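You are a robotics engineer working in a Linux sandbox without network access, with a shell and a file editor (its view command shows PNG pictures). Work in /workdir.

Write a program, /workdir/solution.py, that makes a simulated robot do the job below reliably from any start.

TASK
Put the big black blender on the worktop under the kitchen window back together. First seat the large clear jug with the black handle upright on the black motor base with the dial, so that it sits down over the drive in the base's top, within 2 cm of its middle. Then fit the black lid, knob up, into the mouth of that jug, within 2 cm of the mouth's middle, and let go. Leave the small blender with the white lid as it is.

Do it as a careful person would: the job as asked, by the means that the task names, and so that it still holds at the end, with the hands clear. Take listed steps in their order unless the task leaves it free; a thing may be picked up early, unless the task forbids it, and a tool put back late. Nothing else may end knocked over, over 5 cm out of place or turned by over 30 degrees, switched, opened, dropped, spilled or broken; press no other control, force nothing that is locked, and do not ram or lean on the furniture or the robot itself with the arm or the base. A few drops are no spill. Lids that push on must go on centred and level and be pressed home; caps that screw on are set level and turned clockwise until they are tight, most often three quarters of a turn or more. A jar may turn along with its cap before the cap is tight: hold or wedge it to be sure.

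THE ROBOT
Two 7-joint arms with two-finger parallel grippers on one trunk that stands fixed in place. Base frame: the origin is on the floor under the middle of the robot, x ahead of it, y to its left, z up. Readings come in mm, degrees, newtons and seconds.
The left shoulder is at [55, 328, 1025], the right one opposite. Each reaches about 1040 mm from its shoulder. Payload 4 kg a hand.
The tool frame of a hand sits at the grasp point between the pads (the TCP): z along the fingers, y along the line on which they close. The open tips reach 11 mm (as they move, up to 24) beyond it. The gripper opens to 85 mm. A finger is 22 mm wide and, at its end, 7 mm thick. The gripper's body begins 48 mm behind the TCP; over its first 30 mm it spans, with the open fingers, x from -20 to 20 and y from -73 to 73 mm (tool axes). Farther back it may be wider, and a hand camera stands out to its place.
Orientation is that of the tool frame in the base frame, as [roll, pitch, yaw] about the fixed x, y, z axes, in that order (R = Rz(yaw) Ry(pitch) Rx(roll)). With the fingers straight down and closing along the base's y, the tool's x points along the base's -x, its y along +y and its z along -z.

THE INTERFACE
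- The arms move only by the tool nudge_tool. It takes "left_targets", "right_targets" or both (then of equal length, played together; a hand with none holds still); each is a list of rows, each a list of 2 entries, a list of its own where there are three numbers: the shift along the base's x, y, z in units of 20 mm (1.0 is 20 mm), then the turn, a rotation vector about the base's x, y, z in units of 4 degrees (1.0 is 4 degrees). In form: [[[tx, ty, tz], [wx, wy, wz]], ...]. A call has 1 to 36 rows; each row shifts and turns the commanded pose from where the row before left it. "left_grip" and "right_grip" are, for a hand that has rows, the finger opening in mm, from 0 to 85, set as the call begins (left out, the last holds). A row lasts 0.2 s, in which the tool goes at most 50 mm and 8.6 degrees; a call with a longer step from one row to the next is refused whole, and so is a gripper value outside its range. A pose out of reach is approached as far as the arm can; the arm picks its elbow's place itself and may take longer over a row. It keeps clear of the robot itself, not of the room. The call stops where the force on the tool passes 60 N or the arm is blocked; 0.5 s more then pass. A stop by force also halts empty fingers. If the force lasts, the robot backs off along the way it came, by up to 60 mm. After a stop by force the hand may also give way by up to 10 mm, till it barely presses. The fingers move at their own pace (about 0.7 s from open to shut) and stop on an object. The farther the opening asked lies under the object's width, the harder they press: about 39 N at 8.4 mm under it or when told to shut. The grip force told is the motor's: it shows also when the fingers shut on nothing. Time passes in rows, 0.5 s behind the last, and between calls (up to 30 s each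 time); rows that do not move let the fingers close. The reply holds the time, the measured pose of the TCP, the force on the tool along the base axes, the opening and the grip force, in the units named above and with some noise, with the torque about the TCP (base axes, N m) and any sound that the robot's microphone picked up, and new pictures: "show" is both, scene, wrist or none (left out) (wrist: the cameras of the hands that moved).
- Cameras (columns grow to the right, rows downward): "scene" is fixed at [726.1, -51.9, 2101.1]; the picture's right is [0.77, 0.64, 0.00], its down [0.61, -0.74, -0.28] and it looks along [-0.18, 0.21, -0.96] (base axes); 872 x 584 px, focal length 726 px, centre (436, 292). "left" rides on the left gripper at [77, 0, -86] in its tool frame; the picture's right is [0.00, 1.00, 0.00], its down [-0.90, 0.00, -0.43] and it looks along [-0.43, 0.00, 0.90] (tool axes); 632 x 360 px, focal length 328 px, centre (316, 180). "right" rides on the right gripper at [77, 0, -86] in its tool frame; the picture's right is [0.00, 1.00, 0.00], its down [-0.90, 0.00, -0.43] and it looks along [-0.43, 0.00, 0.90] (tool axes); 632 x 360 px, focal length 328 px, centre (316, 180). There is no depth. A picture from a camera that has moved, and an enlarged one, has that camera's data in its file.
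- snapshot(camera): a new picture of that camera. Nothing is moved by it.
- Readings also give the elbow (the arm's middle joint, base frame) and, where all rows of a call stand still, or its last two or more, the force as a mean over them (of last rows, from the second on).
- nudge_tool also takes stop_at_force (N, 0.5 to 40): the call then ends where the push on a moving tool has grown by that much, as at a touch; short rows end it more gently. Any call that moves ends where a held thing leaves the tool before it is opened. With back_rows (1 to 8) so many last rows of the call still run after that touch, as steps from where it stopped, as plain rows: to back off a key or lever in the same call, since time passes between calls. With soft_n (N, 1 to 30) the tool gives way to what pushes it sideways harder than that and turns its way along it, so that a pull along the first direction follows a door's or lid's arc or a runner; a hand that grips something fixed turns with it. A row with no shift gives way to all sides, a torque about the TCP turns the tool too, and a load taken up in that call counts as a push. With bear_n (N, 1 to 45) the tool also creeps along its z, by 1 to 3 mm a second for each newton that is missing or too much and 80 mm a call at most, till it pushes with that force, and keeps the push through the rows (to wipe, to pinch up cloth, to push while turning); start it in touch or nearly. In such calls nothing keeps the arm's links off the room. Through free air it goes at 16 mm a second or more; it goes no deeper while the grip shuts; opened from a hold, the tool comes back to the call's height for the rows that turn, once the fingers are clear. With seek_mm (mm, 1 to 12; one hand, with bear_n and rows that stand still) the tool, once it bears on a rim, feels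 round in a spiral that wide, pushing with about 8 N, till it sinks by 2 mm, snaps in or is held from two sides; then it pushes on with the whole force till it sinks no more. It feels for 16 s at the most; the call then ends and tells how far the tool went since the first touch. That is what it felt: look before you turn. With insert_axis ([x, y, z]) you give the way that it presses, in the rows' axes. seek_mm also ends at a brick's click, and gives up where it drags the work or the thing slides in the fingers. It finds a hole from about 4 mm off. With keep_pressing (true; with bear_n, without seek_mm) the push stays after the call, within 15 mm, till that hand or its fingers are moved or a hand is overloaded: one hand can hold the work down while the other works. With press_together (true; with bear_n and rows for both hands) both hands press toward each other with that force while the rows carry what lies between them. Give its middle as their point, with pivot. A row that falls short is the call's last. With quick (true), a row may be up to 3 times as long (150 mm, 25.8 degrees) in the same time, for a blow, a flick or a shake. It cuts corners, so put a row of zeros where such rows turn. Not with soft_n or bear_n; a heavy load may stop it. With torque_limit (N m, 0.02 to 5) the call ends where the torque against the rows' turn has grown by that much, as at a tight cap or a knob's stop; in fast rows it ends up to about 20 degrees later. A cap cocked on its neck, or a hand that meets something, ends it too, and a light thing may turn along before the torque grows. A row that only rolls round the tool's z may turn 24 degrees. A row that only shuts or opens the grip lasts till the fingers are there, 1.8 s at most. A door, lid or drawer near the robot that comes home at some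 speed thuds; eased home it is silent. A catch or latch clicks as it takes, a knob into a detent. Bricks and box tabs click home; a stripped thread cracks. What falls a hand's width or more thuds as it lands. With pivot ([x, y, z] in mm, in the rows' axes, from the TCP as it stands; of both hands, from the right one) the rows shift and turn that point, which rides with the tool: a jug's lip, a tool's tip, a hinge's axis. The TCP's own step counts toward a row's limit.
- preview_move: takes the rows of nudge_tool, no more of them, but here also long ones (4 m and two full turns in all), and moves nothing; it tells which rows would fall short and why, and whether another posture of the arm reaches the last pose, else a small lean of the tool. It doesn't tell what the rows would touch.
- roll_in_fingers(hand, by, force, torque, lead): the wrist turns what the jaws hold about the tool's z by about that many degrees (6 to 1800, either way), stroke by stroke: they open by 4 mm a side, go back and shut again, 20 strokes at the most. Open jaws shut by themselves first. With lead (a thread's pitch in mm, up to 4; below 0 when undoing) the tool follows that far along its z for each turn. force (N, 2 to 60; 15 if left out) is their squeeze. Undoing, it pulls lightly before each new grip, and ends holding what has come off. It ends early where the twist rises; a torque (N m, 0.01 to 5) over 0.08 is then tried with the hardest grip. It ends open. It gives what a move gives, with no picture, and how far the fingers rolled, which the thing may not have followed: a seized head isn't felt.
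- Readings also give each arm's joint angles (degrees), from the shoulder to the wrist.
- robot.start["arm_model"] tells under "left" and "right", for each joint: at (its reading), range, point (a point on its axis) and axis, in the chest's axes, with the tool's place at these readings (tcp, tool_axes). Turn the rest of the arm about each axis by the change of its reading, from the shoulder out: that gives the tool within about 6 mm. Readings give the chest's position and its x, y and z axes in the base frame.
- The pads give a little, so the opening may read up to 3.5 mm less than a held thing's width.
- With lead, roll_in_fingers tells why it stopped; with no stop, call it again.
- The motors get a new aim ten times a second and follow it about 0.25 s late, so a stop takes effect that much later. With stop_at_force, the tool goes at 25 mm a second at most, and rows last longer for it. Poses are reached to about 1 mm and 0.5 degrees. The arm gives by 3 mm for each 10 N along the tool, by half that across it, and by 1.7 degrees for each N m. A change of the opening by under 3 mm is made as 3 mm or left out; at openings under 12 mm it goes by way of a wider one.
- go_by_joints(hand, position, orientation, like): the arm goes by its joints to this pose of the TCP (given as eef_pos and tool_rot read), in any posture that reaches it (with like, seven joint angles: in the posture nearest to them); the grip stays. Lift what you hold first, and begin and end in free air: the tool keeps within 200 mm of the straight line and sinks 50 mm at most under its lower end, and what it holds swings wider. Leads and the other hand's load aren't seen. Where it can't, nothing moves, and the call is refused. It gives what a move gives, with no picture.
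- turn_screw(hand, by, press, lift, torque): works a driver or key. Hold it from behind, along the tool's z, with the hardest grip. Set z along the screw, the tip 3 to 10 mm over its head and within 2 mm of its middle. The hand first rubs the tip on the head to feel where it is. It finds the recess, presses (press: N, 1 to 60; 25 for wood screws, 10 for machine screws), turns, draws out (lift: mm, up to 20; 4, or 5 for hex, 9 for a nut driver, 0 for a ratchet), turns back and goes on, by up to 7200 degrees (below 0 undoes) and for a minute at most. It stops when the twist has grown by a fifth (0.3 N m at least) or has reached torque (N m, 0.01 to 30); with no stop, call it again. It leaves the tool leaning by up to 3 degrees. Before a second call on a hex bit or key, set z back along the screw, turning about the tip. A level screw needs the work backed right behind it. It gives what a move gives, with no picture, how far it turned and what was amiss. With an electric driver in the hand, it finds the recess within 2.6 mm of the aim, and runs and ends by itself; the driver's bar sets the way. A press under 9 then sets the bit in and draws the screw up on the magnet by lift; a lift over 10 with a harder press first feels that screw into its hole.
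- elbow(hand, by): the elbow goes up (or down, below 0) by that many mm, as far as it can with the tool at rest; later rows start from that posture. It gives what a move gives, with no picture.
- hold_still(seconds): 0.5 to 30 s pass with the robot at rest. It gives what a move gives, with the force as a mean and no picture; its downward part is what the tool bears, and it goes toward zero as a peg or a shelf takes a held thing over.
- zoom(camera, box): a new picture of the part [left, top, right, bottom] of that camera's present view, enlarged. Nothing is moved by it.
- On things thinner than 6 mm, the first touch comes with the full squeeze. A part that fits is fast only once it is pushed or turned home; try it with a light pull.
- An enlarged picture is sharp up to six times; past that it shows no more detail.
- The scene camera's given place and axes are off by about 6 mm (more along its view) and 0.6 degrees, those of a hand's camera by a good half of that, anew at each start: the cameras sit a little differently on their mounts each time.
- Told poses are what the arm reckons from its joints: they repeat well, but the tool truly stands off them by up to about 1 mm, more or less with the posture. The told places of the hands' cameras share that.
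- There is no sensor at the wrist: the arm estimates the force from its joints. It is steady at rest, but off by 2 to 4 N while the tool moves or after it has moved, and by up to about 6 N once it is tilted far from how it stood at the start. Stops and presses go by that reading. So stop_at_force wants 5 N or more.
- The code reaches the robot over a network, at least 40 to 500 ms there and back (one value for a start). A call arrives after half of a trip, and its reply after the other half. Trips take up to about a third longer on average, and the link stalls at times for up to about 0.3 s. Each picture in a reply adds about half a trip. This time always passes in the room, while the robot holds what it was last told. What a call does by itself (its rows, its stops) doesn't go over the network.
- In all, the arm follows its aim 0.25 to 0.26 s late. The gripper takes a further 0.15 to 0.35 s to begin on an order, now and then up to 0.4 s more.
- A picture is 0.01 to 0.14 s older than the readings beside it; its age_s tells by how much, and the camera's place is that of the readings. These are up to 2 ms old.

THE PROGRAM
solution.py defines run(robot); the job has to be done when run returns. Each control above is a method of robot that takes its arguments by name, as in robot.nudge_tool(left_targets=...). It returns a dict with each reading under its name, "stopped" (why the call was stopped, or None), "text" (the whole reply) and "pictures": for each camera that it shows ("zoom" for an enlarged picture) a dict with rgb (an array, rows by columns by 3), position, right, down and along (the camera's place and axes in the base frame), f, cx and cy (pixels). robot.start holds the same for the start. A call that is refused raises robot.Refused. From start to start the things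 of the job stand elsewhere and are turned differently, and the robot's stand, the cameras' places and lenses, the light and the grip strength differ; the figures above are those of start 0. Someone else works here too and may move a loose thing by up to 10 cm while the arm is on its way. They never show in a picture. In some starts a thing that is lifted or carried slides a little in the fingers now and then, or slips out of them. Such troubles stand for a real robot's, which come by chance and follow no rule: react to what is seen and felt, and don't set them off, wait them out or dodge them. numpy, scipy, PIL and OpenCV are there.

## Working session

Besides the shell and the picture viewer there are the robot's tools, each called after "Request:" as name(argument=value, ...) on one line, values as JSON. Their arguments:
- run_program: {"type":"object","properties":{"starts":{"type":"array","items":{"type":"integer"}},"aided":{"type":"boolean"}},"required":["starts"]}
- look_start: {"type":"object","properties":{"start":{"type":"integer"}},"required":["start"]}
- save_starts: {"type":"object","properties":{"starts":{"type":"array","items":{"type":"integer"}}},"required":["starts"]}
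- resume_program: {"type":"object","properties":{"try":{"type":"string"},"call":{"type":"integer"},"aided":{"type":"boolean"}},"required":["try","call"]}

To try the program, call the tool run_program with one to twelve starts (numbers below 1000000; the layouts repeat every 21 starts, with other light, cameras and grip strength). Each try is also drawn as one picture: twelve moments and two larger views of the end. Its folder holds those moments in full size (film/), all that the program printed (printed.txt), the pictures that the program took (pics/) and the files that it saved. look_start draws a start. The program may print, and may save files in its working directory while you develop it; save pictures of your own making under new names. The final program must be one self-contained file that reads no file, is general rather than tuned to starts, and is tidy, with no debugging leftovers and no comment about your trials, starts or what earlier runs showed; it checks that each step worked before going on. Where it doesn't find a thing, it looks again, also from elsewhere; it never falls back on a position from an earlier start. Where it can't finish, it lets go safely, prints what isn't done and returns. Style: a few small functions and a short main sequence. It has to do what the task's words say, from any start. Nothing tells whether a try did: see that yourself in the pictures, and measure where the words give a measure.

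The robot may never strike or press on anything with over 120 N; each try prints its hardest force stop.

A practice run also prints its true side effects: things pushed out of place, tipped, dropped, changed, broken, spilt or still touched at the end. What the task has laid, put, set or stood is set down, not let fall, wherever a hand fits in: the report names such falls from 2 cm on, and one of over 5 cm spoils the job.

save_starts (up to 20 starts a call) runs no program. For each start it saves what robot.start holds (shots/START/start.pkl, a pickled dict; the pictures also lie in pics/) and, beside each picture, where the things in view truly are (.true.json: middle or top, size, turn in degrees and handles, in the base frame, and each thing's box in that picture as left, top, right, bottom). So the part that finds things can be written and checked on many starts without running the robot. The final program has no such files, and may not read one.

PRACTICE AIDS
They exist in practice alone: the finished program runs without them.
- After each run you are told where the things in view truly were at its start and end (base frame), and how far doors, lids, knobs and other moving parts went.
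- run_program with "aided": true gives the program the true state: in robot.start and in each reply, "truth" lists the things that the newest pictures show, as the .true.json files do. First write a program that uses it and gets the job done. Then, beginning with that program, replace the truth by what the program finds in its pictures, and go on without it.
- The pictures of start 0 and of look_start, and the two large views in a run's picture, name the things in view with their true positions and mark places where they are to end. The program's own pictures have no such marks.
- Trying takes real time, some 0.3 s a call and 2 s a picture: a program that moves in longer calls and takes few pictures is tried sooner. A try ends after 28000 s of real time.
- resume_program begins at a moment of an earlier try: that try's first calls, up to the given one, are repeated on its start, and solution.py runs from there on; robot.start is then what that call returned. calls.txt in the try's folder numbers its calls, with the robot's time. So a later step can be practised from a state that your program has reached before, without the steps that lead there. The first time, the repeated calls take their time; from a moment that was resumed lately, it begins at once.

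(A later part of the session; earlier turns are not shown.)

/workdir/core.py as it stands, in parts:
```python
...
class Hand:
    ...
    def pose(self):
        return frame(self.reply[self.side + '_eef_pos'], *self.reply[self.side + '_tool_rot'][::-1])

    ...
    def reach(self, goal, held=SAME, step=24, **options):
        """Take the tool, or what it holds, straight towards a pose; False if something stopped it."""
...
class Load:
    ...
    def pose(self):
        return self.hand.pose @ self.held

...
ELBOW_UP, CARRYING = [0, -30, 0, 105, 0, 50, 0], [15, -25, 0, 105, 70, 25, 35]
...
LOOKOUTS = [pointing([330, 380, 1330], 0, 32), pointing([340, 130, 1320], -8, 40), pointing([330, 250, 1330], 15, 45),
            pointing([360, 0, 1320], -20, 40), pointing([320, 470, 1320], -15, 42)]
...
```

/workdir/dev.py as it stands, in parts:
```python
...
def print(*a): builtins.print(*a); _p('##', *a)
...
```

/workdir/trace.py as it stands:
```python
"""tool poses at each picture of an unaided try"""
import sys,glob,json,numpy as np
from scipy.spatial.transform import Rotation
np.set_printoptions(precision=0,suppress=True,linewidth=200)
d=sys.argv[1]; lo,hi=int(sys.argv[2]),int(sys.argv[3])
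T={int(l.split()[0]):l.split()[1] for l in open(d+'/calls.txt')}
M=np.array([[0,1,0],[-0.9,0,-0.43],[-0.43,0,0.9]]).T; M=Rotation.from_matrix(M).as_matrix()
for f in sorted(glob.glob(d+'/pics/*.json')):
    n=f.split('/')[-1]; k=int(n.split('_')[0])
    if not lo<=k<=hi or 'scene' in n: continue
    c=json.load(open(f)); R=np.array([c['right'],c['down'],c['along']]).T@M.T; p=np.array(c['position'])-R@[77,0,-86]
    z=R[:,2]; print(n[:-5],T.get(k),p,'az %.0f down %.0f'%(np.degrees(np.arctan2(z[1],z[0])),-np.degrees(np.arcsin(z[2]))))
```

Request:
run_program(starts=[121,122,123,124,125,126,128,129,130])

```text
start 121: the program ran to its end; ended at 556 s after 259 calls; force stops 0; side effects: none; picture: runs/047_start121/film.png
truly, at the start (base frame, mm): blender jug middle [546.0, -105.0, 1043.0], turned -90.0 degrees; jug blender base top [780.0, 425.0, 1080.0], turned -90.0 degrees; blender lid middle [605.0, 440.0, 946.0], turned 92.0 degrees; jug blender jug mouth top [546.0, -78.0, 1152.0], turned -90.0 degrees; dishwasher tablet middle [351.0, 572.0, 937.0], turned 1.0 degrees; dishwasher tablet dish middle [368.0, 586.0, 935.0], turned 0.0 degrees; personal blender mix button middle [658.0, 250.0, 1000.0], slid to -0.0 (shut 0.0, open 2.0); air fryer right start button middle [664.0, -170.0, 1189.0], slid to -0.0 (shut 0.0, open 2.0); blender cup middle [710.0, 250.0, 1138.0], turned -90.0 degrees; jug blender speed dial middle [678.0, 425.0, 985.0], turned to 0.0 degrees (shut 0.0, open 120.0); cup lid middle [710.0, 250.0, 1213.0], turned -90.0 degrees; jug blender paddle middle [546.0, -78.0, 943.0], turned to 0.0 degrees (shut 0.0, open 360.0); personal blender middle [710.0, 250.0, 1004.0], turned -90.0 degrees; air fryer left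 start button middle [664.0, 80.0, 1189.0], slid to -0.0 (shut 0.0, open 2.0); air fryer heat dial middle [657.0, -45.0, 1189.0], turned to 0.0 degrees (shut 0.0, open 210.0); strawberry middle [576.0, 644.0, 944.0], turned -88.0 degrees
truly, at the end (base frame, mm): blender jug middle [780.0, 397.0, 1198.0], turned -91.0 degrees; jug blender base top [780.0, 425.0, 1080.0], turned -90.0 degrees; blender lid middle [778.0, 425.0, 1328.0], turned 91.0 degrees; jug blender jug mouth top [780.0, 424.0, 1307.0], turned -91.0 degrees; cup lid middle [710.0, 250.0, 1213.0], turned -90.0 degrees; dishwasher tablet dish middle [368.0, 586.0, 935.0], turned 0.0 degrees
truly, parts that move: personal blender mix button slides from 0 (shut) to 2 (open) mm: -0 at the start, -0 to -0 on the way, -0 at the end; air fryer right start button slides from 0 (shut) to 2 (open) mm: -0 at the start, -0 to -0 on the way, -0 at the end; jug blender speed dial turns from 0 (shut) to 120 (open) degrees: 0 at the start, 0 to 0 on the way, 0 at the end; jug blender paddle turns from 0 (shut) to 360 (open) degrees: 0 at the start, 0 to 0 on the way, 0 at the end; air fryer left start button slides from 0 (shut) to 2 (open) mm: -0 at the start, -0 to -0 on the way, -0 at the end; air fryer heat dial turns from 0 (shut) to 210 (open) degrees: 0 at the start, 0 to 0 on the way, 0 at the end; air fryer right basket slides from 0 (shut) to 200 (open) mm: 0 at the start, 0 to 0 on the way, 0 at the end; air fryer left basket slides from 0 (shut) to 200 (open) mm: 0 at the start, 0 to 0 on the way, 0 at the end
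Trying again: the jug is not where it was expected.
Trying again: the lid is not where it was expected.
Trying again: the lid is not where it was expected.
Trying again: the lid is not where it was expected.
Trying again: the lid is not where it was expected.
Trying again: the lid is not where it was expected.
Trying again: the lid is not where it was expected.
Trying again: the lid is not where it was expected.
The jug is seated on its base and the lid is in its mouth.

start 122: the program ran to its end; ended at 248 s after 108 calls; force stops 0; side effects: none; picture: runs/047_start122/film.png
truly, at the start (base frame, mm): blender jug middle [561.0, -35.0, 1043.0], turned -90.0 degrees; jug blender base top [830.0, 425.0, 1080.0], turned -90.0 degrees; blender lid middle [597.0, 366.0, 946.0], turned 69.0 degrees; jug blender jug mouth top [561.0, -8.0, 1152.0], turned -90.0 degrees; dishwasher tablet middle [401.0, 572.0, 937.0], turned 1.0 degrees; dishwasher tablet dish middle [418.0, 586.0, 935.0], turned 0.0 degrees; jug blender speed dial middle [728.0, 425.0, 985.0], turned to 0.0 degrees (shut 0.0, open 120.0); blender cup middle [760.0, 250.0, 1138.0], turned -90.0 degrees; personal blender paddle middle [760.0, 250.0, 1093.0], turned to 0.0 degrees (shut 0.0, open 360.0); cup lid middle [760.0, 250.0, 1213.0], turned -90.0 degrees; personal blender middle [760.0, 250.0, 1004.0], turned -90.0 degrees; jug blender paddle middle [561.0, -8.0, 943.0], turned to 0.0 degrees (shut 0.0, open 360.0); air fryer left start button middle [714.0, 80.0, 1189.0], slid to -0.0 (shut 0.0, open 2.0); strawberry middle [626.0, 644.0, 944.0], turned -88.0 degrees; air fryer heat dial middle [707.0, -45.0, 1189.0], turned to 0.0 degrees (shut 0.0, open 210.0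)
truly, at the end (base frame, mm): blender jug middle [832.0, 398.0, 1198.0], turned -90.0 degrees; jug blender base top [830.0, 425.0, 1080.0], turned -90.0 degrees; blender lid middle [830.0, 425.0, 1328.0], turned 90.0 degrees; jug blender jug mouth top [832.0, 426.0, 1307.0], turned -90.0 degrees; dishwasher tablet middle [401.0, 572.0, 937.0], turned 1.0 degrees
truly, parts that move: jug blender speed dial turns from 0 (shut) to 120 (open) degrees: 0 at the start, 0 to 0 on the way, 0 at the end; personal blender paddle turns from 0 (shut) to 360 (open) degrees: 0 at the start, 0 to 0 on the way, 0 at the end; jug blender paddle turns from 0 (shut) to 360 (open) degrees: 0 at the start, 0 to 0 on the way, -0 at the end; air fryer left start button slides from 0 (shut) to 2 (open) mm: -0 at the start, -0 to -0 on the way, -0 at the end; air fryer heat dial turns from 0 (shut) to 210 (open) degrees: 0 at the start, 0 to 0 on the way, 0 at the end; air fryer right start button slides from 0 (shut) to 2 (open) mm: -0 at the start, -0 to -0 on the way, -0 at the end; air fryer right basket slides from 0 (shut) to 200 (open) mm: 0 at the start, 0 to 0 on the way, 0 at the end; air fryer left basket slides from 0 (shut) to 200 (open) mm: 0 at the start, 0 to 0 on the way, 0 at the end
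The jug is seated on its base and the lid is in its mouth.

start 123: the program ran to its end; ended at 146 s after 64 calls; force stops 0; side effects: none; picture: runs/047_start123/film.png
truly, at the start (base frame, mm): blender jug middle [470.0, -63.0, 1043.0], turned -90.0 degrees; jug blender base top [730.0, 425.0, 1080.0], turned -90.0 degrees; blender lid middle [500.0, 286.0, 946.0], turned -169.0 degrees; jug blender jug mouth top [470.0, -36.0, 1152.0], turned -90.0 degrees; blender cup middle [660.0, 250.0, 1138.0], turned -90.0 degrees; jug blender speed dial middle [628.0, 425.0, 985.0], turned to 0.0 degrees (shut 0.0, open 120.0); cup lid middle [660.0, 250.0, 1213.0], turned -90.0 degrees; dishwasher tablet middle [301.0, 572.0, 937.0], turned 1.0 degrees; dishwasher tablet dish middle [318.0, 586.0, 935.0], turned 0.0 degrees; personal blender middle [660.0, 250.0, 1004.0], turned -90.0 degrees; jug blender paddle middle [470.0, -36.0, 943.0], turned to 0.0 degrees (shut 0.0, open 360.0); air fryer heat dial middle [607.0, -45.0, 1189.0], turned to 0.0 degrees (shut 0.0, open 210.0); jug blender middle [730.0, 425.0, 1006.0], turned -90.0 degrees; strawberry middle [526.0, 644.0, 944.0], turned -88.0 degrees; paper towel roll middle [670.0, -600.0, 1073.0], turned -90.0 degrees; air fryer right basket middle [701.0, -141.0, 1002.0], slid to 0.0 (shut 0.0, open 200.0)
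truly, at the end (base frame, mm): blender jug middle [731.0, 398.0, 1198.0], turned -89.0 degrees; blender lid middle [500.0, 286.0, 946.0], turned -169.0 degrees; jug blender jug mouth top [730.0, 425.0, 1307.0], turned -89.0 degrees; cup lid middle [660.0, 250.0, 1213.0], turned -90.0 degrees; blender cup middle [660.0, 250.0, 1138.0], turned -90.0 degrees; jug blender paddle middle [730.0, 425.0, 1098.0], turned to 0.0 degrees (shut 0.0, open 360.0); jug blender speed dial middle [628.0, 425.0, 985.0], turned to 0.0 degrees (shut 0.0, open 120.0); dishwasher tablet middle [301.0, 572.0, 937.0], turned 1.0 degrees; corner bowl cupboard door middle [372.0, 624.0, 1701.0], turned to 0.0 degrees (shut 0.0, open 105.0)
truly, parts that move: jug blender speed dial turns from 0 (shut) to 120 (open) degrees: 0 at the start, 0 to 0 on the way, 0 at the end; jug blender paddle turns from 0 (shut) to 360 (open) degrees: 0 at the start, 0 to 0 on the way, 0 at the end; air fryer heat dial turns from 0 (shut) to 210 (open) degrees: 0 at the start, 0 to 0 on the way, 0 at the end; air fryer right basket slides from 0 (shut) to 200 (open) mm: 0 at the start, 0 to 0 on the way, 0 at the end; corner bowl cupboard door turns from 0 (shut) to 105 (open) degrees: 0 at the start, 0 to 0 on the way, 0 at the end; personal blender paddle turns from 0 (shut) to 360 (open) degrees: 0 at the start, 0 to 0 on the way, 0 at the end; air fryer left start button slides from 0 (shut) to 2 (open) mm: -0 at the start, -0 to -0 on the way, -0 at the end; personal blender mix button slides from 0 (shut) to 2 (open) mm: -0 at the start, -0 to -0 on the way, -0 at the end
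Not done: the jug is not on its base and the lid is not on the jug (the left hand cannot get there).

start 124: the program ran to its end; ended at 234 s after 109 calls; force stops 0; side effects: none; picture: runs/047_start124/film.png
truly, at the start (base frame, mm): blender jug middle [568.0, 297.0, 1043.0], turned -90.0 degrees; jug blender base top [780.0, 475.0, 1080.0], turned -90.0 degrees; blender lid middle [563.0, 526.0, 946.0], turned 99.0 degrees; jug blender jug mouth top [568.0, 324.0, 1152.0], turned -90.0 degrees; jug blender paddle middle [568.0, 324.0, 943.0], turned to 0.0 degrees (shut 0.0, open 360.0); blender cup middle [710.0, 300.0, 1138.0], turned -90.0 degrees; dishwasher tablet middle [351.0, 622.0, 937.0], turned 1.0 degrees; cup lid middle [710.0, 300.0, 1213.0], turned -90.0 degrees; dishwasher tablet dish middle [368.0, 636.0, 935.0], turned 0.0 degrees; personal blender middle [710.0, 300.0, 1004.0], turned -90.0 degrees; jug blender speed dial middle [678.0, 475.0, 985.0], turned to 0.0 degrees (shut 0.0, open 120.0); paper towel roll middle [720.0, -550.0, 1073.0], turned -90.0 degrees; air fryer heat dial middle [657.0, 5.0, 1189.0], turned to 0.0 degrees (shut 0.0, open 210.0); paper towel stand middle [720.0, -550.0, 1082.0], turned -90.0 degrees; jug blender middle [780.0, 475.0, 1006.0], turned -90.0 degrees
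truly, at the end (base frame, mm): blender jug middle [780.0, 448.0, 1198.0], turned -90.0 degrees; jug blender base top [780.0, 475.0, 1080.0], turned -90.0 degrees; blender lid middle [775.0, 473.0, 1328.0], turned 95.0 degrees; jug blender jug mouth top [780.0, 476.0, 1307.0], turned -90.0 degrees; cup lid middle [710.0, 300.0, 1213.0], turned -90.0 degrees; blender cup middle [710.0, 300.0, 1138.0], turned -90.0 degrees
truly, parts that move: jug blender paddle turns from 0 (shut) to 360 (open) degrees: 0 at the start, -0.1 to 0 on the way, -0.1 at the end; jug blender speed dial turns from 0 (shut) to 120 (open) degrees: 0 at the start, 0 to 0 on the way, 0 at the end; air fryer heat dial turns from 0 (shut) to 210 (open) degrees: 0 at the start, 0 to 0 on the way, 0 at the end; air fryer left start button slides from 0 (shut) to 2 (open) mm: -0 at the start, -0 to -0 on the way, -0 at the end; personal blender paddle turns from 0 (shut) to 360 (open) degrees: 0 at the start, 0 to 0 on the way, 0 at the end; personal blender mix button slides from 0 (shut) to 2 (open) mm: -0 at the start, -0 to -0 on the way, -0 at the end; air fryer left basket slides from 0 (shut) to 200 (open) mm: 0 at the start, 0 to 0 on the way, 0 at the end; air fryer right basket slides from 0 (shut) to 200 (open) mm: 0 at the start, 0 to 0 on the way, 0 at the end
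The jug is seated on its base and the lid is in its mouth.

start 125: the program ran to its end; ended at 333 s after 141 calls; force stops 0; side effects: none; picture: runs/047_start125/film.png
truly, at the start (base frame, mm): blender jug middle [474.0, 96.0, 1043.0], turned -90.0 degrees; jug blender base top [730.0, 425.0, 1080.0], turned -90.0 degrees; blender lid middle [505.0, 480.0, 946.0], turned 77.0 degrees; jug blender jug mouth top [474.0, 123.0, 1152.0], turned -90.0 degrees; blender cup middle [660.0, 250.0, 1138.0], turned -90.0 degrees; jug blender paddle middle [474.0, 123.0, 943.0], turned to 0.0 degrees (shut 0.0, open 360.0); jug blender speed dial middle [628.0, 425.0, 985.0], turned to 0.0 degrees (shut 0.0, open 120.0); cup lid middle [660.0, 250.0, 1213.0], turned -90.0 degrees; dishwasher tablet middle [301.0, 572.0, 937.0], turned 1.0 degrees; dishwasher tablet dish middle [318.0, 586.0, 935.0], turned 0.0 degrees; personal blender middle [660.0, 250.0, 1004.0], turned -90.0 degrees; air fryer heat dial middle [607.0, -45.0, 1189.0], turned to 0.0 degrees (shut 0.0, open 210.0); jug blender middle [730.0, 425.0, 1006.0], turned -90.0 degrees; strawberry middle [526.0, 644.0, 944.0], turned -88.0 degrees; air fryer right basket middle [701.0, -141.0, 1002.0], slid to 0.0 (shut 0.0, open 200.0); paper towel roll middle [670.0, -600.0, 1073.0], turned -90.0 degrees
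truly, at the end (base frame, mm): blender jug middle [730.0, 396.0, 1198.0], turned -90.0 degrees; jug blender base top [730.0, 425.0, 1080.0], turned -90.0 degrees; blender lid middle [728.0, 424.0, 1328.0], turned 91.0 degrees; jug blender jug mouth top [730.0, 424.0, 1307.0], turned -90.0 degrees; cup lid middle [660.0, 250.0, 1213.0], turned -90.0 degrees; blender cup middle [660.0, 250.0, 1138.0], turned -90.0 degrees; dishwasher tablet middle [301.0, 572.0, 937.0], turned 1.0 degrees; corner bowl cupboard door middle [372.0, 624.0, 1701.0], turned to 0.0 degrees (shut 0.0, open 105.0); dishwasher tablet dish middle [318.0, 586.0, 935.0], turned 0.0 degrees
truly, parts that move: jug blender paddle turns from 0 (shut) to 360 (open) degrees: 0 at the start, 0 to 0 on the way, -0 at the end; jug blender speed dial turns from 0 (shut) to 120 (open) degrees: 0 at the start, 0 to 0 on the way, 0 at the end; air fryer heat dial turns from 0 (shut) to 210 (open) degrees: 0 at the start, 0 to 0 on the way, 0 at the end; air fryer right basket slides from 0 (shut) to 200 (open) mm: 0 at the start, 0 to 0 on the way, 0 at the end; corner bowl cupboard door turns from 0 (shut) to 105 (open) degrees: 0 at the start, 0 to 0 on the way, 0 at the end; personal blender paddle turns from 0 (shut) to 360 (open) degrees: 0 at the start, 0 to 0 on the way, 0 at the end; air fryer left start button slides from 0 (shut) to 2 (open) mm: -0 at the start, -0 to -0 on the way, -0 at the end; personal blender mix button slides from 0 (shut) to 2 (open) mm: -0 at the start, -0 to -0 on the way, -0 at the end
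Trying again: the lid had to be turned first.
The jug is seated on its base and the lid is in its mouth.

start 126: the program ran to its end; ended at 234 s after 110 calls; force stops 0; side effects: none; picture: runs/047_start126/film.png
truly, at the start (base frame, mm): blender jug middle [513.0, 74.0, 1043.0], turned -90.0 degrees; jug blender base top [780.0, 425.0, 1080.0], turned -90.0 degrees; blender lid middle [529.0, 376.0, 946.0], turned -122.0 degrees; jug blender jug mouth top [513.0, 101.0, 1152.0], turned -90.0 degrees; dishwasher tablet middle [351.0, 572.0, 937.0], turned 1.0 degrees; dishwasher tablet dish middle [368.0, 586.0, 935.0], turned 0.0 degrees; personal blender mix button middle [658.0, 250.0, 1000.0], slid to -0.0 (shut 0.0, open 2.0); jug blender paddle middle [513.0, 101.0, 943.0], turned to 0.0 degrees (shut 0.0, open 360.0); blender cup middle [710.0, 250.0, 1138.0], turned -90.0 degrees; jug blender speed dial middle [678.0, 425.0, 985.0], turned to 0.0 degrees (shut 0.0, open 120.0); cup lid middle [710.0, 250.0, 1213.0], turned -90.0 degrees; personal blender middle [710.0, 250.0, 1004.0], turned -90.0 degrees; air fryer left start button middle [664.0, 80.0, 1189.0], slid to -0.0 (shut 0.0, open 2.0); air fryer heat dial middle [657.0, -45.0, 1189.0], turned to 0.0 degrees (shut 0.0, open 210.0); strawberry middle [576.0, 644.0, 944.0], turned -88.0 degrees; strawberry middle [617.0, 643.0, 944.0], turned -93.0 degrees
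truly, at the end (base frame, mm): blender jug middle [781.0, 397.0, 1198.0], turned -91.0 degrees; jug blender base top [780.0, 425.0, 1080.0], turned -90.0 degrees; blender lid middle [778.0, 424.0, 1328.0], turned -179.0 degrees; jug blender jug mouth top [781.0, 425.0, 1307.0], turned -91.0 degrees; cup lid middle [710.0, 250.0, 1213.0], turned -90.0 degrees; dishwasher tablet middle [351.0, 572.0, 937.0], turned 1.0 degrees; dishwasher tablet dish middle [368.0, 586.0, 935.0], turned 0.0 degrees
truly, parts that move: personal blender mix button slides from 0 (shut) to 2 (open) mm: -0 at the start, -0 to -0 on the way, -0 at the end; jug blender paddle turns from 0 (shut) to 360 (open) degrees: 0 at the start, 0 to 0 on the way, -0 at the end; jug blender speed dial turns from 0 (shut) to 120 (open) degrees: 0 at the start, 0 to 0 on the way, 0 at the end; air fryer left start button slides from 0 (shut) to 2 (open) mm: -0 at the start, -0 to -0 on the way, -0 at the end; air fryer heat dial turns from 0 (shut) to 210 (open) degrees: 0 at the start, 0 to 0 on the way, 0 at the end; air fryer right basket slides from 0 (shut) to 200 (open) mm: 0 at the start, 0 to 0 on the way, 0 at the end; personal blender paddle turns from 0 (shut) to 360 (open) degrees: 0 at the start, 0 to 0 on the way, 0 at the end; air fryer left basket slides from 0 (shut) to 200 (open) mm: 0 at the start, 0 to 0 on the way, 0 at the end
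The jug is seated on its base and the lid is in its mouth.

start 128: the program ran to its end; ended at 252 s after 133 calls; force stops 0; side effects: none; picture: runs/047_start128/film.png
truly, at the start (base frame, mm): blender jug middle [436.0, 271.0, 1043.0], turned -90.0 degrees; jug blender base top [680.0, 425.0, 1080.0], turned -90.0 degrees; blender lid middle [450.0, 488.0, 946.0], turned 89.0 degrees; jug blender jug mouth top [436.0, 298.0, 1152.0], turned -90.0 degrees; jug blender paddle middle [436.0, 298.0, 943.0], turned to 0.0 degrees (shut 0.0, open 360.0); dishwasher tablet middle [251.0, 572.0, 937.0], turned 1.0 degrees; dishwasher tablet dish middle [268.0, 586.0, 935.0], turned 0.0 degrees; jug blender speed dial middle [578.0, 425.0, 985.0], turned to 0.0 degrees (shut 0.0, open 120.0); strawberry middle [476.0, 644.0, 944.0], turned -88.0 degrees; personal blender mix button middle [558.0, 250.0, 1000.0], slid to -0.0 (shut 0.0, open 2.0); strawberry middle [517.0, 643.0, 944.0], turned -93.0 degrees; blender cup middle [610.0, 250.0, 1138.0], turned -90.0 degrees; strawberry dish middle [500.0, 660.0, 936.0], turned -90.0 degrees; cup lid middle [610.0, 250.0, 1213.0], turned -90.0 degrees; strawberry middle [476.0, 695.0, 944.0], turned -89.0 degrees; personal blender middle [610.0, 250.0, 1004.0], turned -90.0 degrees
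truly, at the end (base frame, mm): blender jug middle [681.0, 396.0, 1198.0], turned -89.0 degrees; jug blender base top [680.0, 425.0, 1080.0], turned -90.0 degrees; blender lid middle [680.0, 423.0, 1328.0], turned 91.0 degrees; jug blender jug mouth top [680.0, 424.0, 1307.0], turned -89.0 degrees; cup lid middle [610.0, 250.0, 1213.0], turned -90.0 degrees; blender cup middle [610.0, 250.0, 1138.0], turned -90.0 degrees; air fryer left start button middle [564.0, 80.0, 1189.0], slid to -0.0 (shut 0.0, open 2.0); paper towel roll middle [620.0, -600.0, 1073.0], turned -90.0 degrees; personal blender mix button middle [558.0, 250.0, 1000.0], slid to -0.0 (shut 0.0, open 2.0); jug blender paddle middle [680.0, 424.0, 1098.0], turned to 0.5 degrees (shut 0.0, open 360.0); jug blender speed dial middle [578.0, 425.0, 985.0], turned to 0.0 degrees (shut 0.0, open 120.0); air fryer right start button middle [564.0, -170.0, 1189.0], slid to -0.0 (shut 0.0, open 2.0); corner bowl cupboard door middle [322.0, 624.0, 1701.0], turned to 0.0 degrees (shut 0.0, open 105.0)
truly, parts that move: jug blender paddle turns from 0 (shut) to 360 (open) degrees: 0 at the start, 0 to 0.5 on the way, 0.5 at the end; jug blender speed dial turns from 0 (shut) to 120 (open) degrees: 0 at the start, 0 to 0 on the way, 0 at the end; personal blender mix button slides from 0 (shut) to 2 (open) mm: -0 at the start, -0 to -0 on the way, -0 at the end; air fryer heat dial turns from 0 (shut) to 210 (open) degrees: 0 at the start, 0 to 0 on the way, 0 at the end; air fryer right basket slides from 0 (shut) to 200 (open) mm: 0 at the start, 0 to 0 on the way, 0 at the end; air fryer left start button slides from 0 (shut) to 2 (open) mm: -0 at the start, -0 to -0 on the way, -0 at the end; corner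 bowl cupboard door turns from 0 (shut) to 105 (open) degrees: 0 at the start, 0 to 0 on the way, 0 at the end; personal blender paddle turns from 0 (shut) to 360 (open) degrees: 0 at the start, 0 to 0 on the way, 0 at the end
Trying again: the jug is not where it was expected.
The jug is seated on its base and the lid is in its mouth.

start 129: the program ran to its end; ended at 237 s after 108 calls; force stops 0; side effects: none; picture: runs/047_start129/film.png
truly, at the start (base frame, mm): blender jug middle [507.0, 71.0, 1043.0], turned -90.0 degrees; jug blender base top [780.0, 425.0, 1080.0], turned -90.0 degrees; blender lid middle [506.0, 408.0, 946.0], turned -89.0 degrees; jug blender jug mouth top [507.0, 98.0, 1152.0], turned -90.0 degrees; dishwasher tablet middle [351.0, 572.0, 937.0], turned 1.0 degrees; dishwasher tablet dish middle [368.0, 586.0, 935.0], turned 0.0 degrees; personal blender mix button middle [658.0, 250.0, 1000.0], slid to -0.0 (shut 0.0, open 2.0); jug blender paddle middle [507.0, 98.0, 943.0], turned to 0.0 degrees (shut 0.0, open 360.0); blender cup middle [710.0, 250.0, 1138.0], turned -90.0 degrees; jug blender speed dial middle [678.0, 425.0, 985.0], turned to 0.0 degrees (shut 0.0, open 120.0); cup lid middle [710.0, 250.0, 1213.0], turned -90.0 degrees; personal blender middle [710.0, 250.0, 1004.0], turned -90.0 degrees; air fryer left start button middle [664.0, 80.0, 1189.0], slid to -0.0 (shut 0.0, open 2.0); air fryer heat dial middle [657.0, -45.0, 1189.0], turned to 0.0 degrees (shut 0.0, open 210.0); strawberry middle [576.0, 644.0, 944.0], turned -88.0 degrees; strawberry middle [617.0, 643.0, 944.0], turned -93.0 degrees
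truly, at the end (base frame, mm): blender jug middle [780.0, 398.0, 1198.0], turned -90.0 degrees; jug blender base top [780.0, 425.0, 1080.0], turned -90.0 degrees; blender lid middle [783.0, 422.0, 1328.0], turned -89.0 degrees; jug blender jug mouth top [780.0, 426.0, 1307.0], turned -90.0 degrees; cup lid middle [710.0, 250.0, 1213.0], turned -90.0 degrees; dishwasher tablet middle [351.0, 572.0, 937.0], turned 1.0 degrees
truly, parts that move: personal blender mix button slides from 0 (shut) to 2 (open) mm: -0 at the start, -0 to -0 on the way, -0 at the end; jug blender paddle turns from 0 (shut) to 360 (open) degrees: 0 at the start, 0 to 0 on the way, -0 at the end; jug blender speed dial turns from 0 (shut) to 120 (open) degrees: 0 at the start, 0 to 0 on the way, 0 at the end; air fryer left start button slides from 0 (shut) to 2 (open) mm: -0 at the start, -0 to -0 on the way, -0 at the end; air fryer heat dial turns from 0 (shut) to 210 (open) degrees: 0 at the start, 0 to 0 on the way, 0 at the end; air fryer right basket slides from 0 (shut) to 200 (open) mm: 0 at the start, 0 to 0 on the way, 0 at the end; personal blender paddle turns from 0 (shut) to 360 (open) degrees: 0 at the start, 0 to 0 on the way, 0 at the end; air fryer left basket slides from 0 (shut) to 200 (open) mm: 0 at the start, 0 to 0 on the way, 0 at the end
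The jug is seated on its base and the lid is in its mouth.

start 130: the program ran to its end; ended at 320 s after 153 calls; force stops 0; side effects: none; picture: runs/047_start130/film.png
truly, at the start (base frame, mm): blender jug middle [544.0, -7.0, 1043.0], turned -90.0 degrees; jug blender base top [830.0, 425.0, 1080.0], turned -90.0 degrees; blender lid middle [584.0, 303.0, 946.0], turned 13.0 degrees; jug blender jug mouth top [544.0, 20.0, 1152.0], turned -90.0 degrees; dishwasher tablet middle [401.0, 572.0, 937.0], turned 1.0 degrees; dishwasher tablet dish middle [418.0, 586.0, 935.0], turned 0.0 degrees; personal blender mix button middle [708.0, 250.0, 1000.0], slid to -0.0 (shut 0.0, open 2.0); air fryer right start button middle [714.0, -170.0, 1189.0], slid to -0.0 (shut 0.0, open 2.0); jug blender speed dial middle [728.0, 425.0, 985.0], turned to 0.0 degrees (shut 0.0, open 120.0); blender cup middle [760.0, 250.0, 1138.0], turned -90.0 degrees; personal blender paddle middle [760.0, 250.0, 1093.0], turned to 0.0 degrees (shut 0.0, open 360.0); cup lid middle [760.0, 250.0, 1213.0], turned -90.0 degrees; jug blender paddle middle [544.0, 20.0, 943.0], turned to 0.0 degrees (shut 0.0, open 360.0); personal blender middle [760.0, 250.0, 1004.0], turned -90.0 degrees; air fryer left start button middle [714.0, 80.0, 1189.0], slid to -0.0 (shut 0.0, open 2.0); strawberry middle [626.0, 644.0, 944.0], turned -88.0 degrees
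truly, at the end (base frame, mm): blender jug middle [831.0, 401.0, 1198.0], turned -92.0 degrees; jug blender base top [830.0, 425.0, 1080.0], turned -90.0 degrees; blender lid middle [828.0, 426.0, 1328.0], turned 0.0 degrees; jug blender jug mouth top [832.0, 428.0, 1307.0], turned -92.0 degrees; dishwasher tablet middle [401.0, 572.0, 937.0], turned 1.0 degrees
truly, parts that move: personal blender mix button slides from 0 (shut) to 2 (open) mm: -0 at the start, -0 to -0 on the way, -0 at the end; air fryer right start button slides from 0 (shut) to 2 (open) mm: -0 at the start, -0 to -0 on the way, -0 at the end; jug blender speed dial turns from 0 (shut) to 120 (open) degrees: 0 at the start, 0 to 0 on the way, 0 at the end; personal blender paddle turns from 0 (shut) to 360 (open) degrees: 0 at the start, 0 to 0 on the way, 0 at the end; jug blender paddle turns from 0 (shut) to 360 (open) degrees: 0 at the start, 0 to 6.2 on the way, 6.2 at the end; air fryer left start button slides from 0 (shut) to 2 (open) mm: -0 at the start, -0 to -0 on the way, -0 at the end; air fryer heat dial turns from 0 (shut) to 210 (open) degrees: 0 at the start, 0 to 0 on the way, 0 at the end; air fryer right basket slides from 0 (shut) to 200 (open) mm: 0 at the start, 0 to 0 on the way, 0 at the end
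Trying again: the jug is not where it was expected.
Trying again: the left hand stopped in row 1 (left hand): the held thing left the tool; the commanded pose is now the measured one.
The jug is seated on its base and the lid is in its mouth.
```

```bash
cd /workdir && tail -14 runs/047_start123/calls.txt; ls runs/047_start123 runs/047_start123/pics | tr '\n' ' ' | cut -c1-700; echo; python3 -W ignore trace.py runs/047_start121 90 300 | grep left | awk '{$2="";print}' | tr -s ' ' | head -30
```

```text
50 112.7 s nudge_tool
51 115.3 s nudge_tool
52 116.0 s nudge_tool
53 118.1 s nudge_tool
54 120.9 s nudge_tool
55 121.7 s nudge_tool
56 123.9 s nudge_tool
57 127.7 s nudge_tool
58 135.2 s nudge_tool
59 136.4 s go_by_joints
60 138.0 s nudge_tool
61 138.8 s nudge_tool
62 144.7 s nudge_tool
63 146.1 s nudge_tool
runs/047_start123: calls.txt film film.png pics printed.txt solution.py  runs/047_start123/pics: 000_left.json 000_left.png 000_right.json 000_right.png 000_scene.json 000_scene.png 002_left.json 002_left.png 007_right.json 007_right.png 012_left.json 012_left.png 015_left.json 015_left.png 021_left.json 021_left.png 023_left.json 023_left.png 025_left.json 025_left.png 028_left.json 028_left.png 030_left.json 030_left.png 033_left.json 033_left.png 035_left.json 035_left.png 054_right.json 054_right.png 055_right.json 055_right.png 057_right.json 057_right.png 060_right.json 060_right.png 063_right.json 063_right.png 065_right.json 065_right.png 068_right.json 068_right.png 071_right.json 0

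113_left [ 628. 313. 1370.] az 36 down 22
115_left [ 331. 381. 1330.] az 0 down 32
119_left [ 571. 406. 1109.] az 44 down 20
121_left [ 593. 423. 1040.] az 43 down 20
123_left [608. 435. 989.] az 53 down 20
126_left [609. 435. 963.] az 53 down 20
135_left [ 628. 313. 1370.] az 36 down 22
137_left [ 331. 380. 1330.] az -0 down 32
140_left [ 572. 404. 1109.] az 44 down 20
143_left [ 595. 424. 1040.] az 42 down 20
145_left [606. 436. 990.] az 50 down 20
147_left [606. 436. 962.] az 50 down 20
156_left [ 630. 312. 1370.] az 36 down 22
159_left [ 331. 379. 1330.] az -0 down 32
162_left [ 571. 405. 1110.] az 44 down 20
164_left [ 594. 423. 1040.] az 43 down 20
166_left [610. 439. 990.] az 41 down 20
175_left [ 629. 313. 1370.] az 36 down 22
178_left [ 330. 381. 1330.] az -0 down 32
181_left [ 570. 405. 1109.] az 45 down 20
183_left [ 594. 423. 1041.] az 42 down 20
185_left [606. 436. 989.] az 50 down 20
188_left [606. 437. 963.] az 50 down 20
196_left [ 629. 313. 1371.] az 36 down 22
199_left [ 331. 380. 1330.] az -0 down 32
202_left [ 570. 404. 1110.] az 44 down 20
204_left [ 594. 424. 1040.] az 42 down 20
206_left [607. 434. 990.] az 53 down 20
209_left [608. 436. 963.] az 53 down 20
217_left [ 629. 313. 1371.] az 36 down 22
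```

View /workdir/runs/047_start123/film.png

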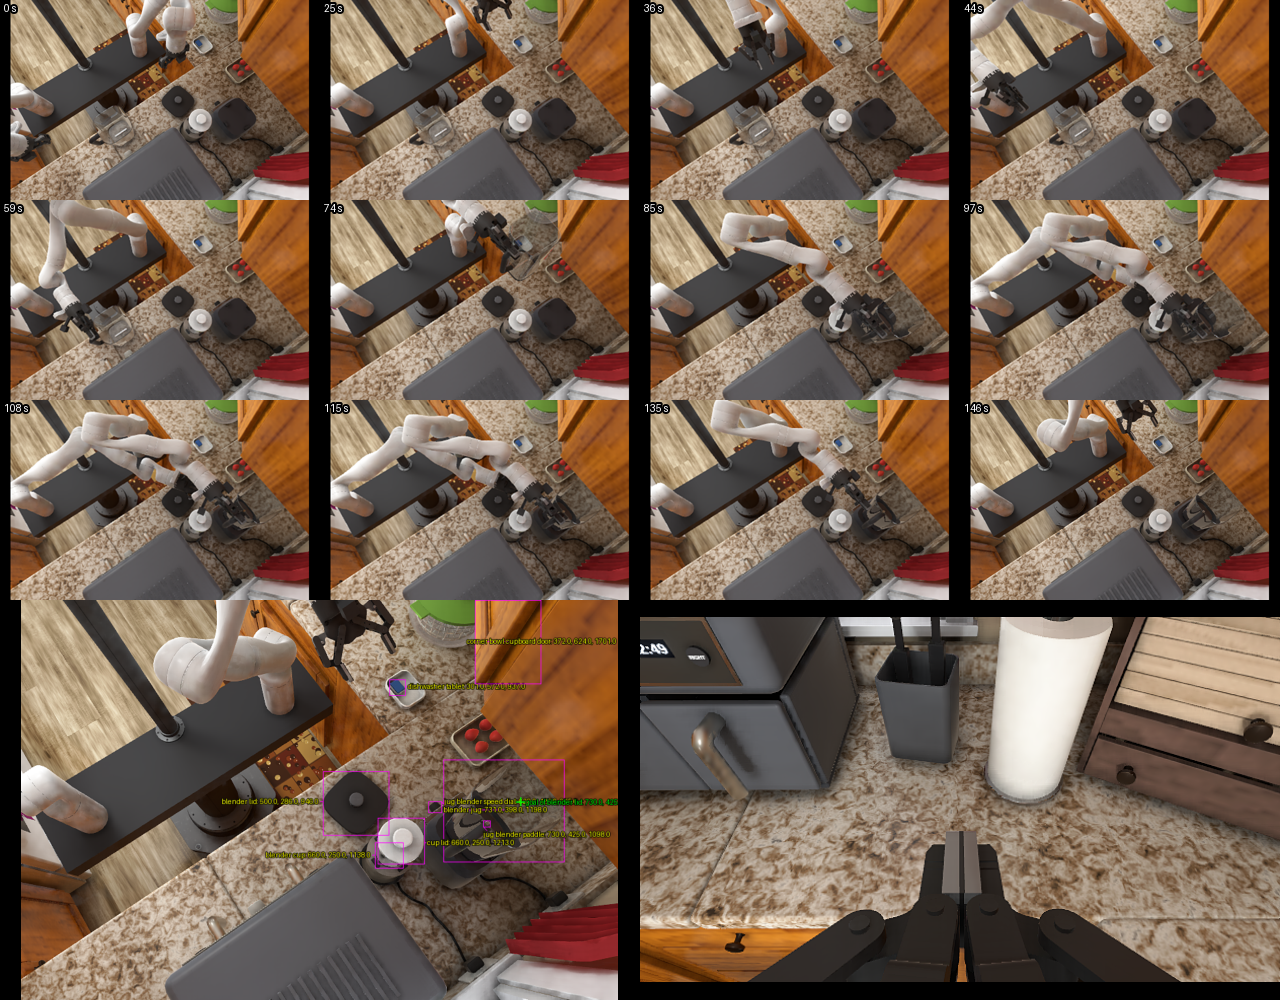

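```bash
cd /workdir && cat > ex19.py <<'EOF'


def run(robot):
    left = Hand(robot, 'left')
    def show(tag): print(tag, np.int32(left.pose[:3, 3]), np.int32(left.joints), 'E', np.int32(left.reply['left_elbow']), [l[:200] for l in left.reply['text'].split('\n') if 'reach' in l])
    show('start')
    left.reach(LOOKOUTS[0], left_grip=85); show('reach')
    g = LOOKOUTS[0]
    for like in (ELBOW_UP, None):
        try:
            kw = dict(like=like) if like else {}
            left.reply = robot.go_by_joints(hand='left', position=g[:3, 3].tolist(), orientation=Rotation.from_matrix(g[:3, :3]).as_euler('xyz', degrees=True).tolist(), **kw); show('swing'); break
        except robot.Refused as r: print('refused', like, r)
EOF
cat core.py ex19.py > solution.py
```

```text
(no output)
```

Request:
resume_program(try="047_start123", call=61)

```text
start 123: the program ran to its end; ended at 159 s after 3 calls; force stops 0; side effects: none; picture: runs/048_start123/film.png
truly, at the start (base frame, mm): blender jug middle [470.0, -63.0, 1043.0], turned -90.0 degrees; jug blender base top [730.0, 425.0, 1080.0], turned -90.0 degrees; blender lid middle [500.0, 286.0, 946.0], turned -169.0 degrees; jug blender jug mouth top [470.0, -36.0, 1152.0], turned -90.0 degrees; blender cup middle [660.0, 250.0, 1138.0], turned -90.0 degrees; jug blender speed dial middle [628.0, 425.0, 985.0], turned to 0.0 degrees (shut 0.0, open 120.0); cup lid middle [660.0, 250.0, 1213.0], turned -90.0 degrees; dishwasher tablet middle [301.0, 572.0, 937.0], turned 1.0 degrees; dishwasher tablet dish middle [318.0, 586.0, 935.0], turned 0.0 degrees; personal blender middle [660.0, 250.0, 1004.0], turned -90.0 degrees; jug blender paddle middle [470.0, -36.0, 943.0], turned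 to 0.0 degrees (shut 0.0, open 360.0); air fryer heat dial middle [607.0, -45.0, 1189.0], turned to 0.0 degrees (shut 0.0, open 210.0); jug blender middle [730.0, 425.0, 1006.0], turned -90.0 degrees; strawberry middle [526.0, 644.0, 944.0], turned -88.0 degrees; paper towel roll middle [670.0, -600.0, 1073.0], turned -90.0 degrees; air fryer right basket middle [701.0, -141.0, 1002.0], slid to 0.0 (shut 0.0, open 200.0)
truly, at the end (base frame, mm): blender jug middle [731.0, 398.0, 1198.0], turned -89.0 degrees; blender lid middle [500.0, 286.0, 946.0], turned -169.0 degrees; jug blender jug mouth top [730.0, 425.0, 1307.0], turned -89.0 degrees; cup lid middle [660.0, 250.0, 1213.0], turned -90.0 degrees; blender cup middle [660.0, 250.0, 1138.0], turned -90.0 degrees; dishwasher tablet middle [301.0, 572.0, 937.0], turned 1.0 degrees; corner bowl cupboard door middle [372.0, 624.0, 1701.0], turned to 0.0 degrees (shut 0.0, open 105.0); dishwasher tablet dish middle [318.0, 586.0, 935.0], turned 0.0 degrees
truly, parts that move: jug blender speed dial turns from 0 (shut) to 120 (open) degrees: 0 at the start, 0 to 0 on the way, 0 at the end; jug blender paddle turns from 0 (shut) to 360 (open) degrees: 0 at the start, 0 to 0 on the way, 0 at the end; air fryer heat dial turns from 0 (shut) to 210 (open) degrees: 0 at the start, 0 to 0 on the way, 0 at the end; air fryer right basket slides from 0 (shut) to 200 (open) mm: 0 at the start, 0 to 0 on the way, 0 at the end; corner bowl cupboard door turns from 0 (shut) to 105 (open) degrees: 0 at the start, 0 to 0 on the way, 0 at the end; air fryer left basket slides from 0 (shut) to 200 (open) mm: 0 at the start, 0 to 0 on the way, 0 at the end; kitchen top drawer slides from 0 (shut) to 390 (open) mm: 0 at the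 start, 0 to 0 on the way, 0 at the end
start [ 624  331 1300] [ 84  33 117 122  44 -42  34] E [  96   98 1374] []
reach [ 373  374 1326] [  62   42  175  105  107 -117  -90] E [ 207   88 1336] ['left hand out of reach, approached as far as the arm can: row 16 (row 16: joint 3, 6 at its end (1 is at the shoulder); short by 10.0 mm and 3.0 degrees)']
refused [0, -30, 0, 105, 0, 50, 0] it found no way there; nothing moved
swing [ 330  379 1330] [-21 -37   8 101 -22  64  30] E [-179  241 1359] []
```

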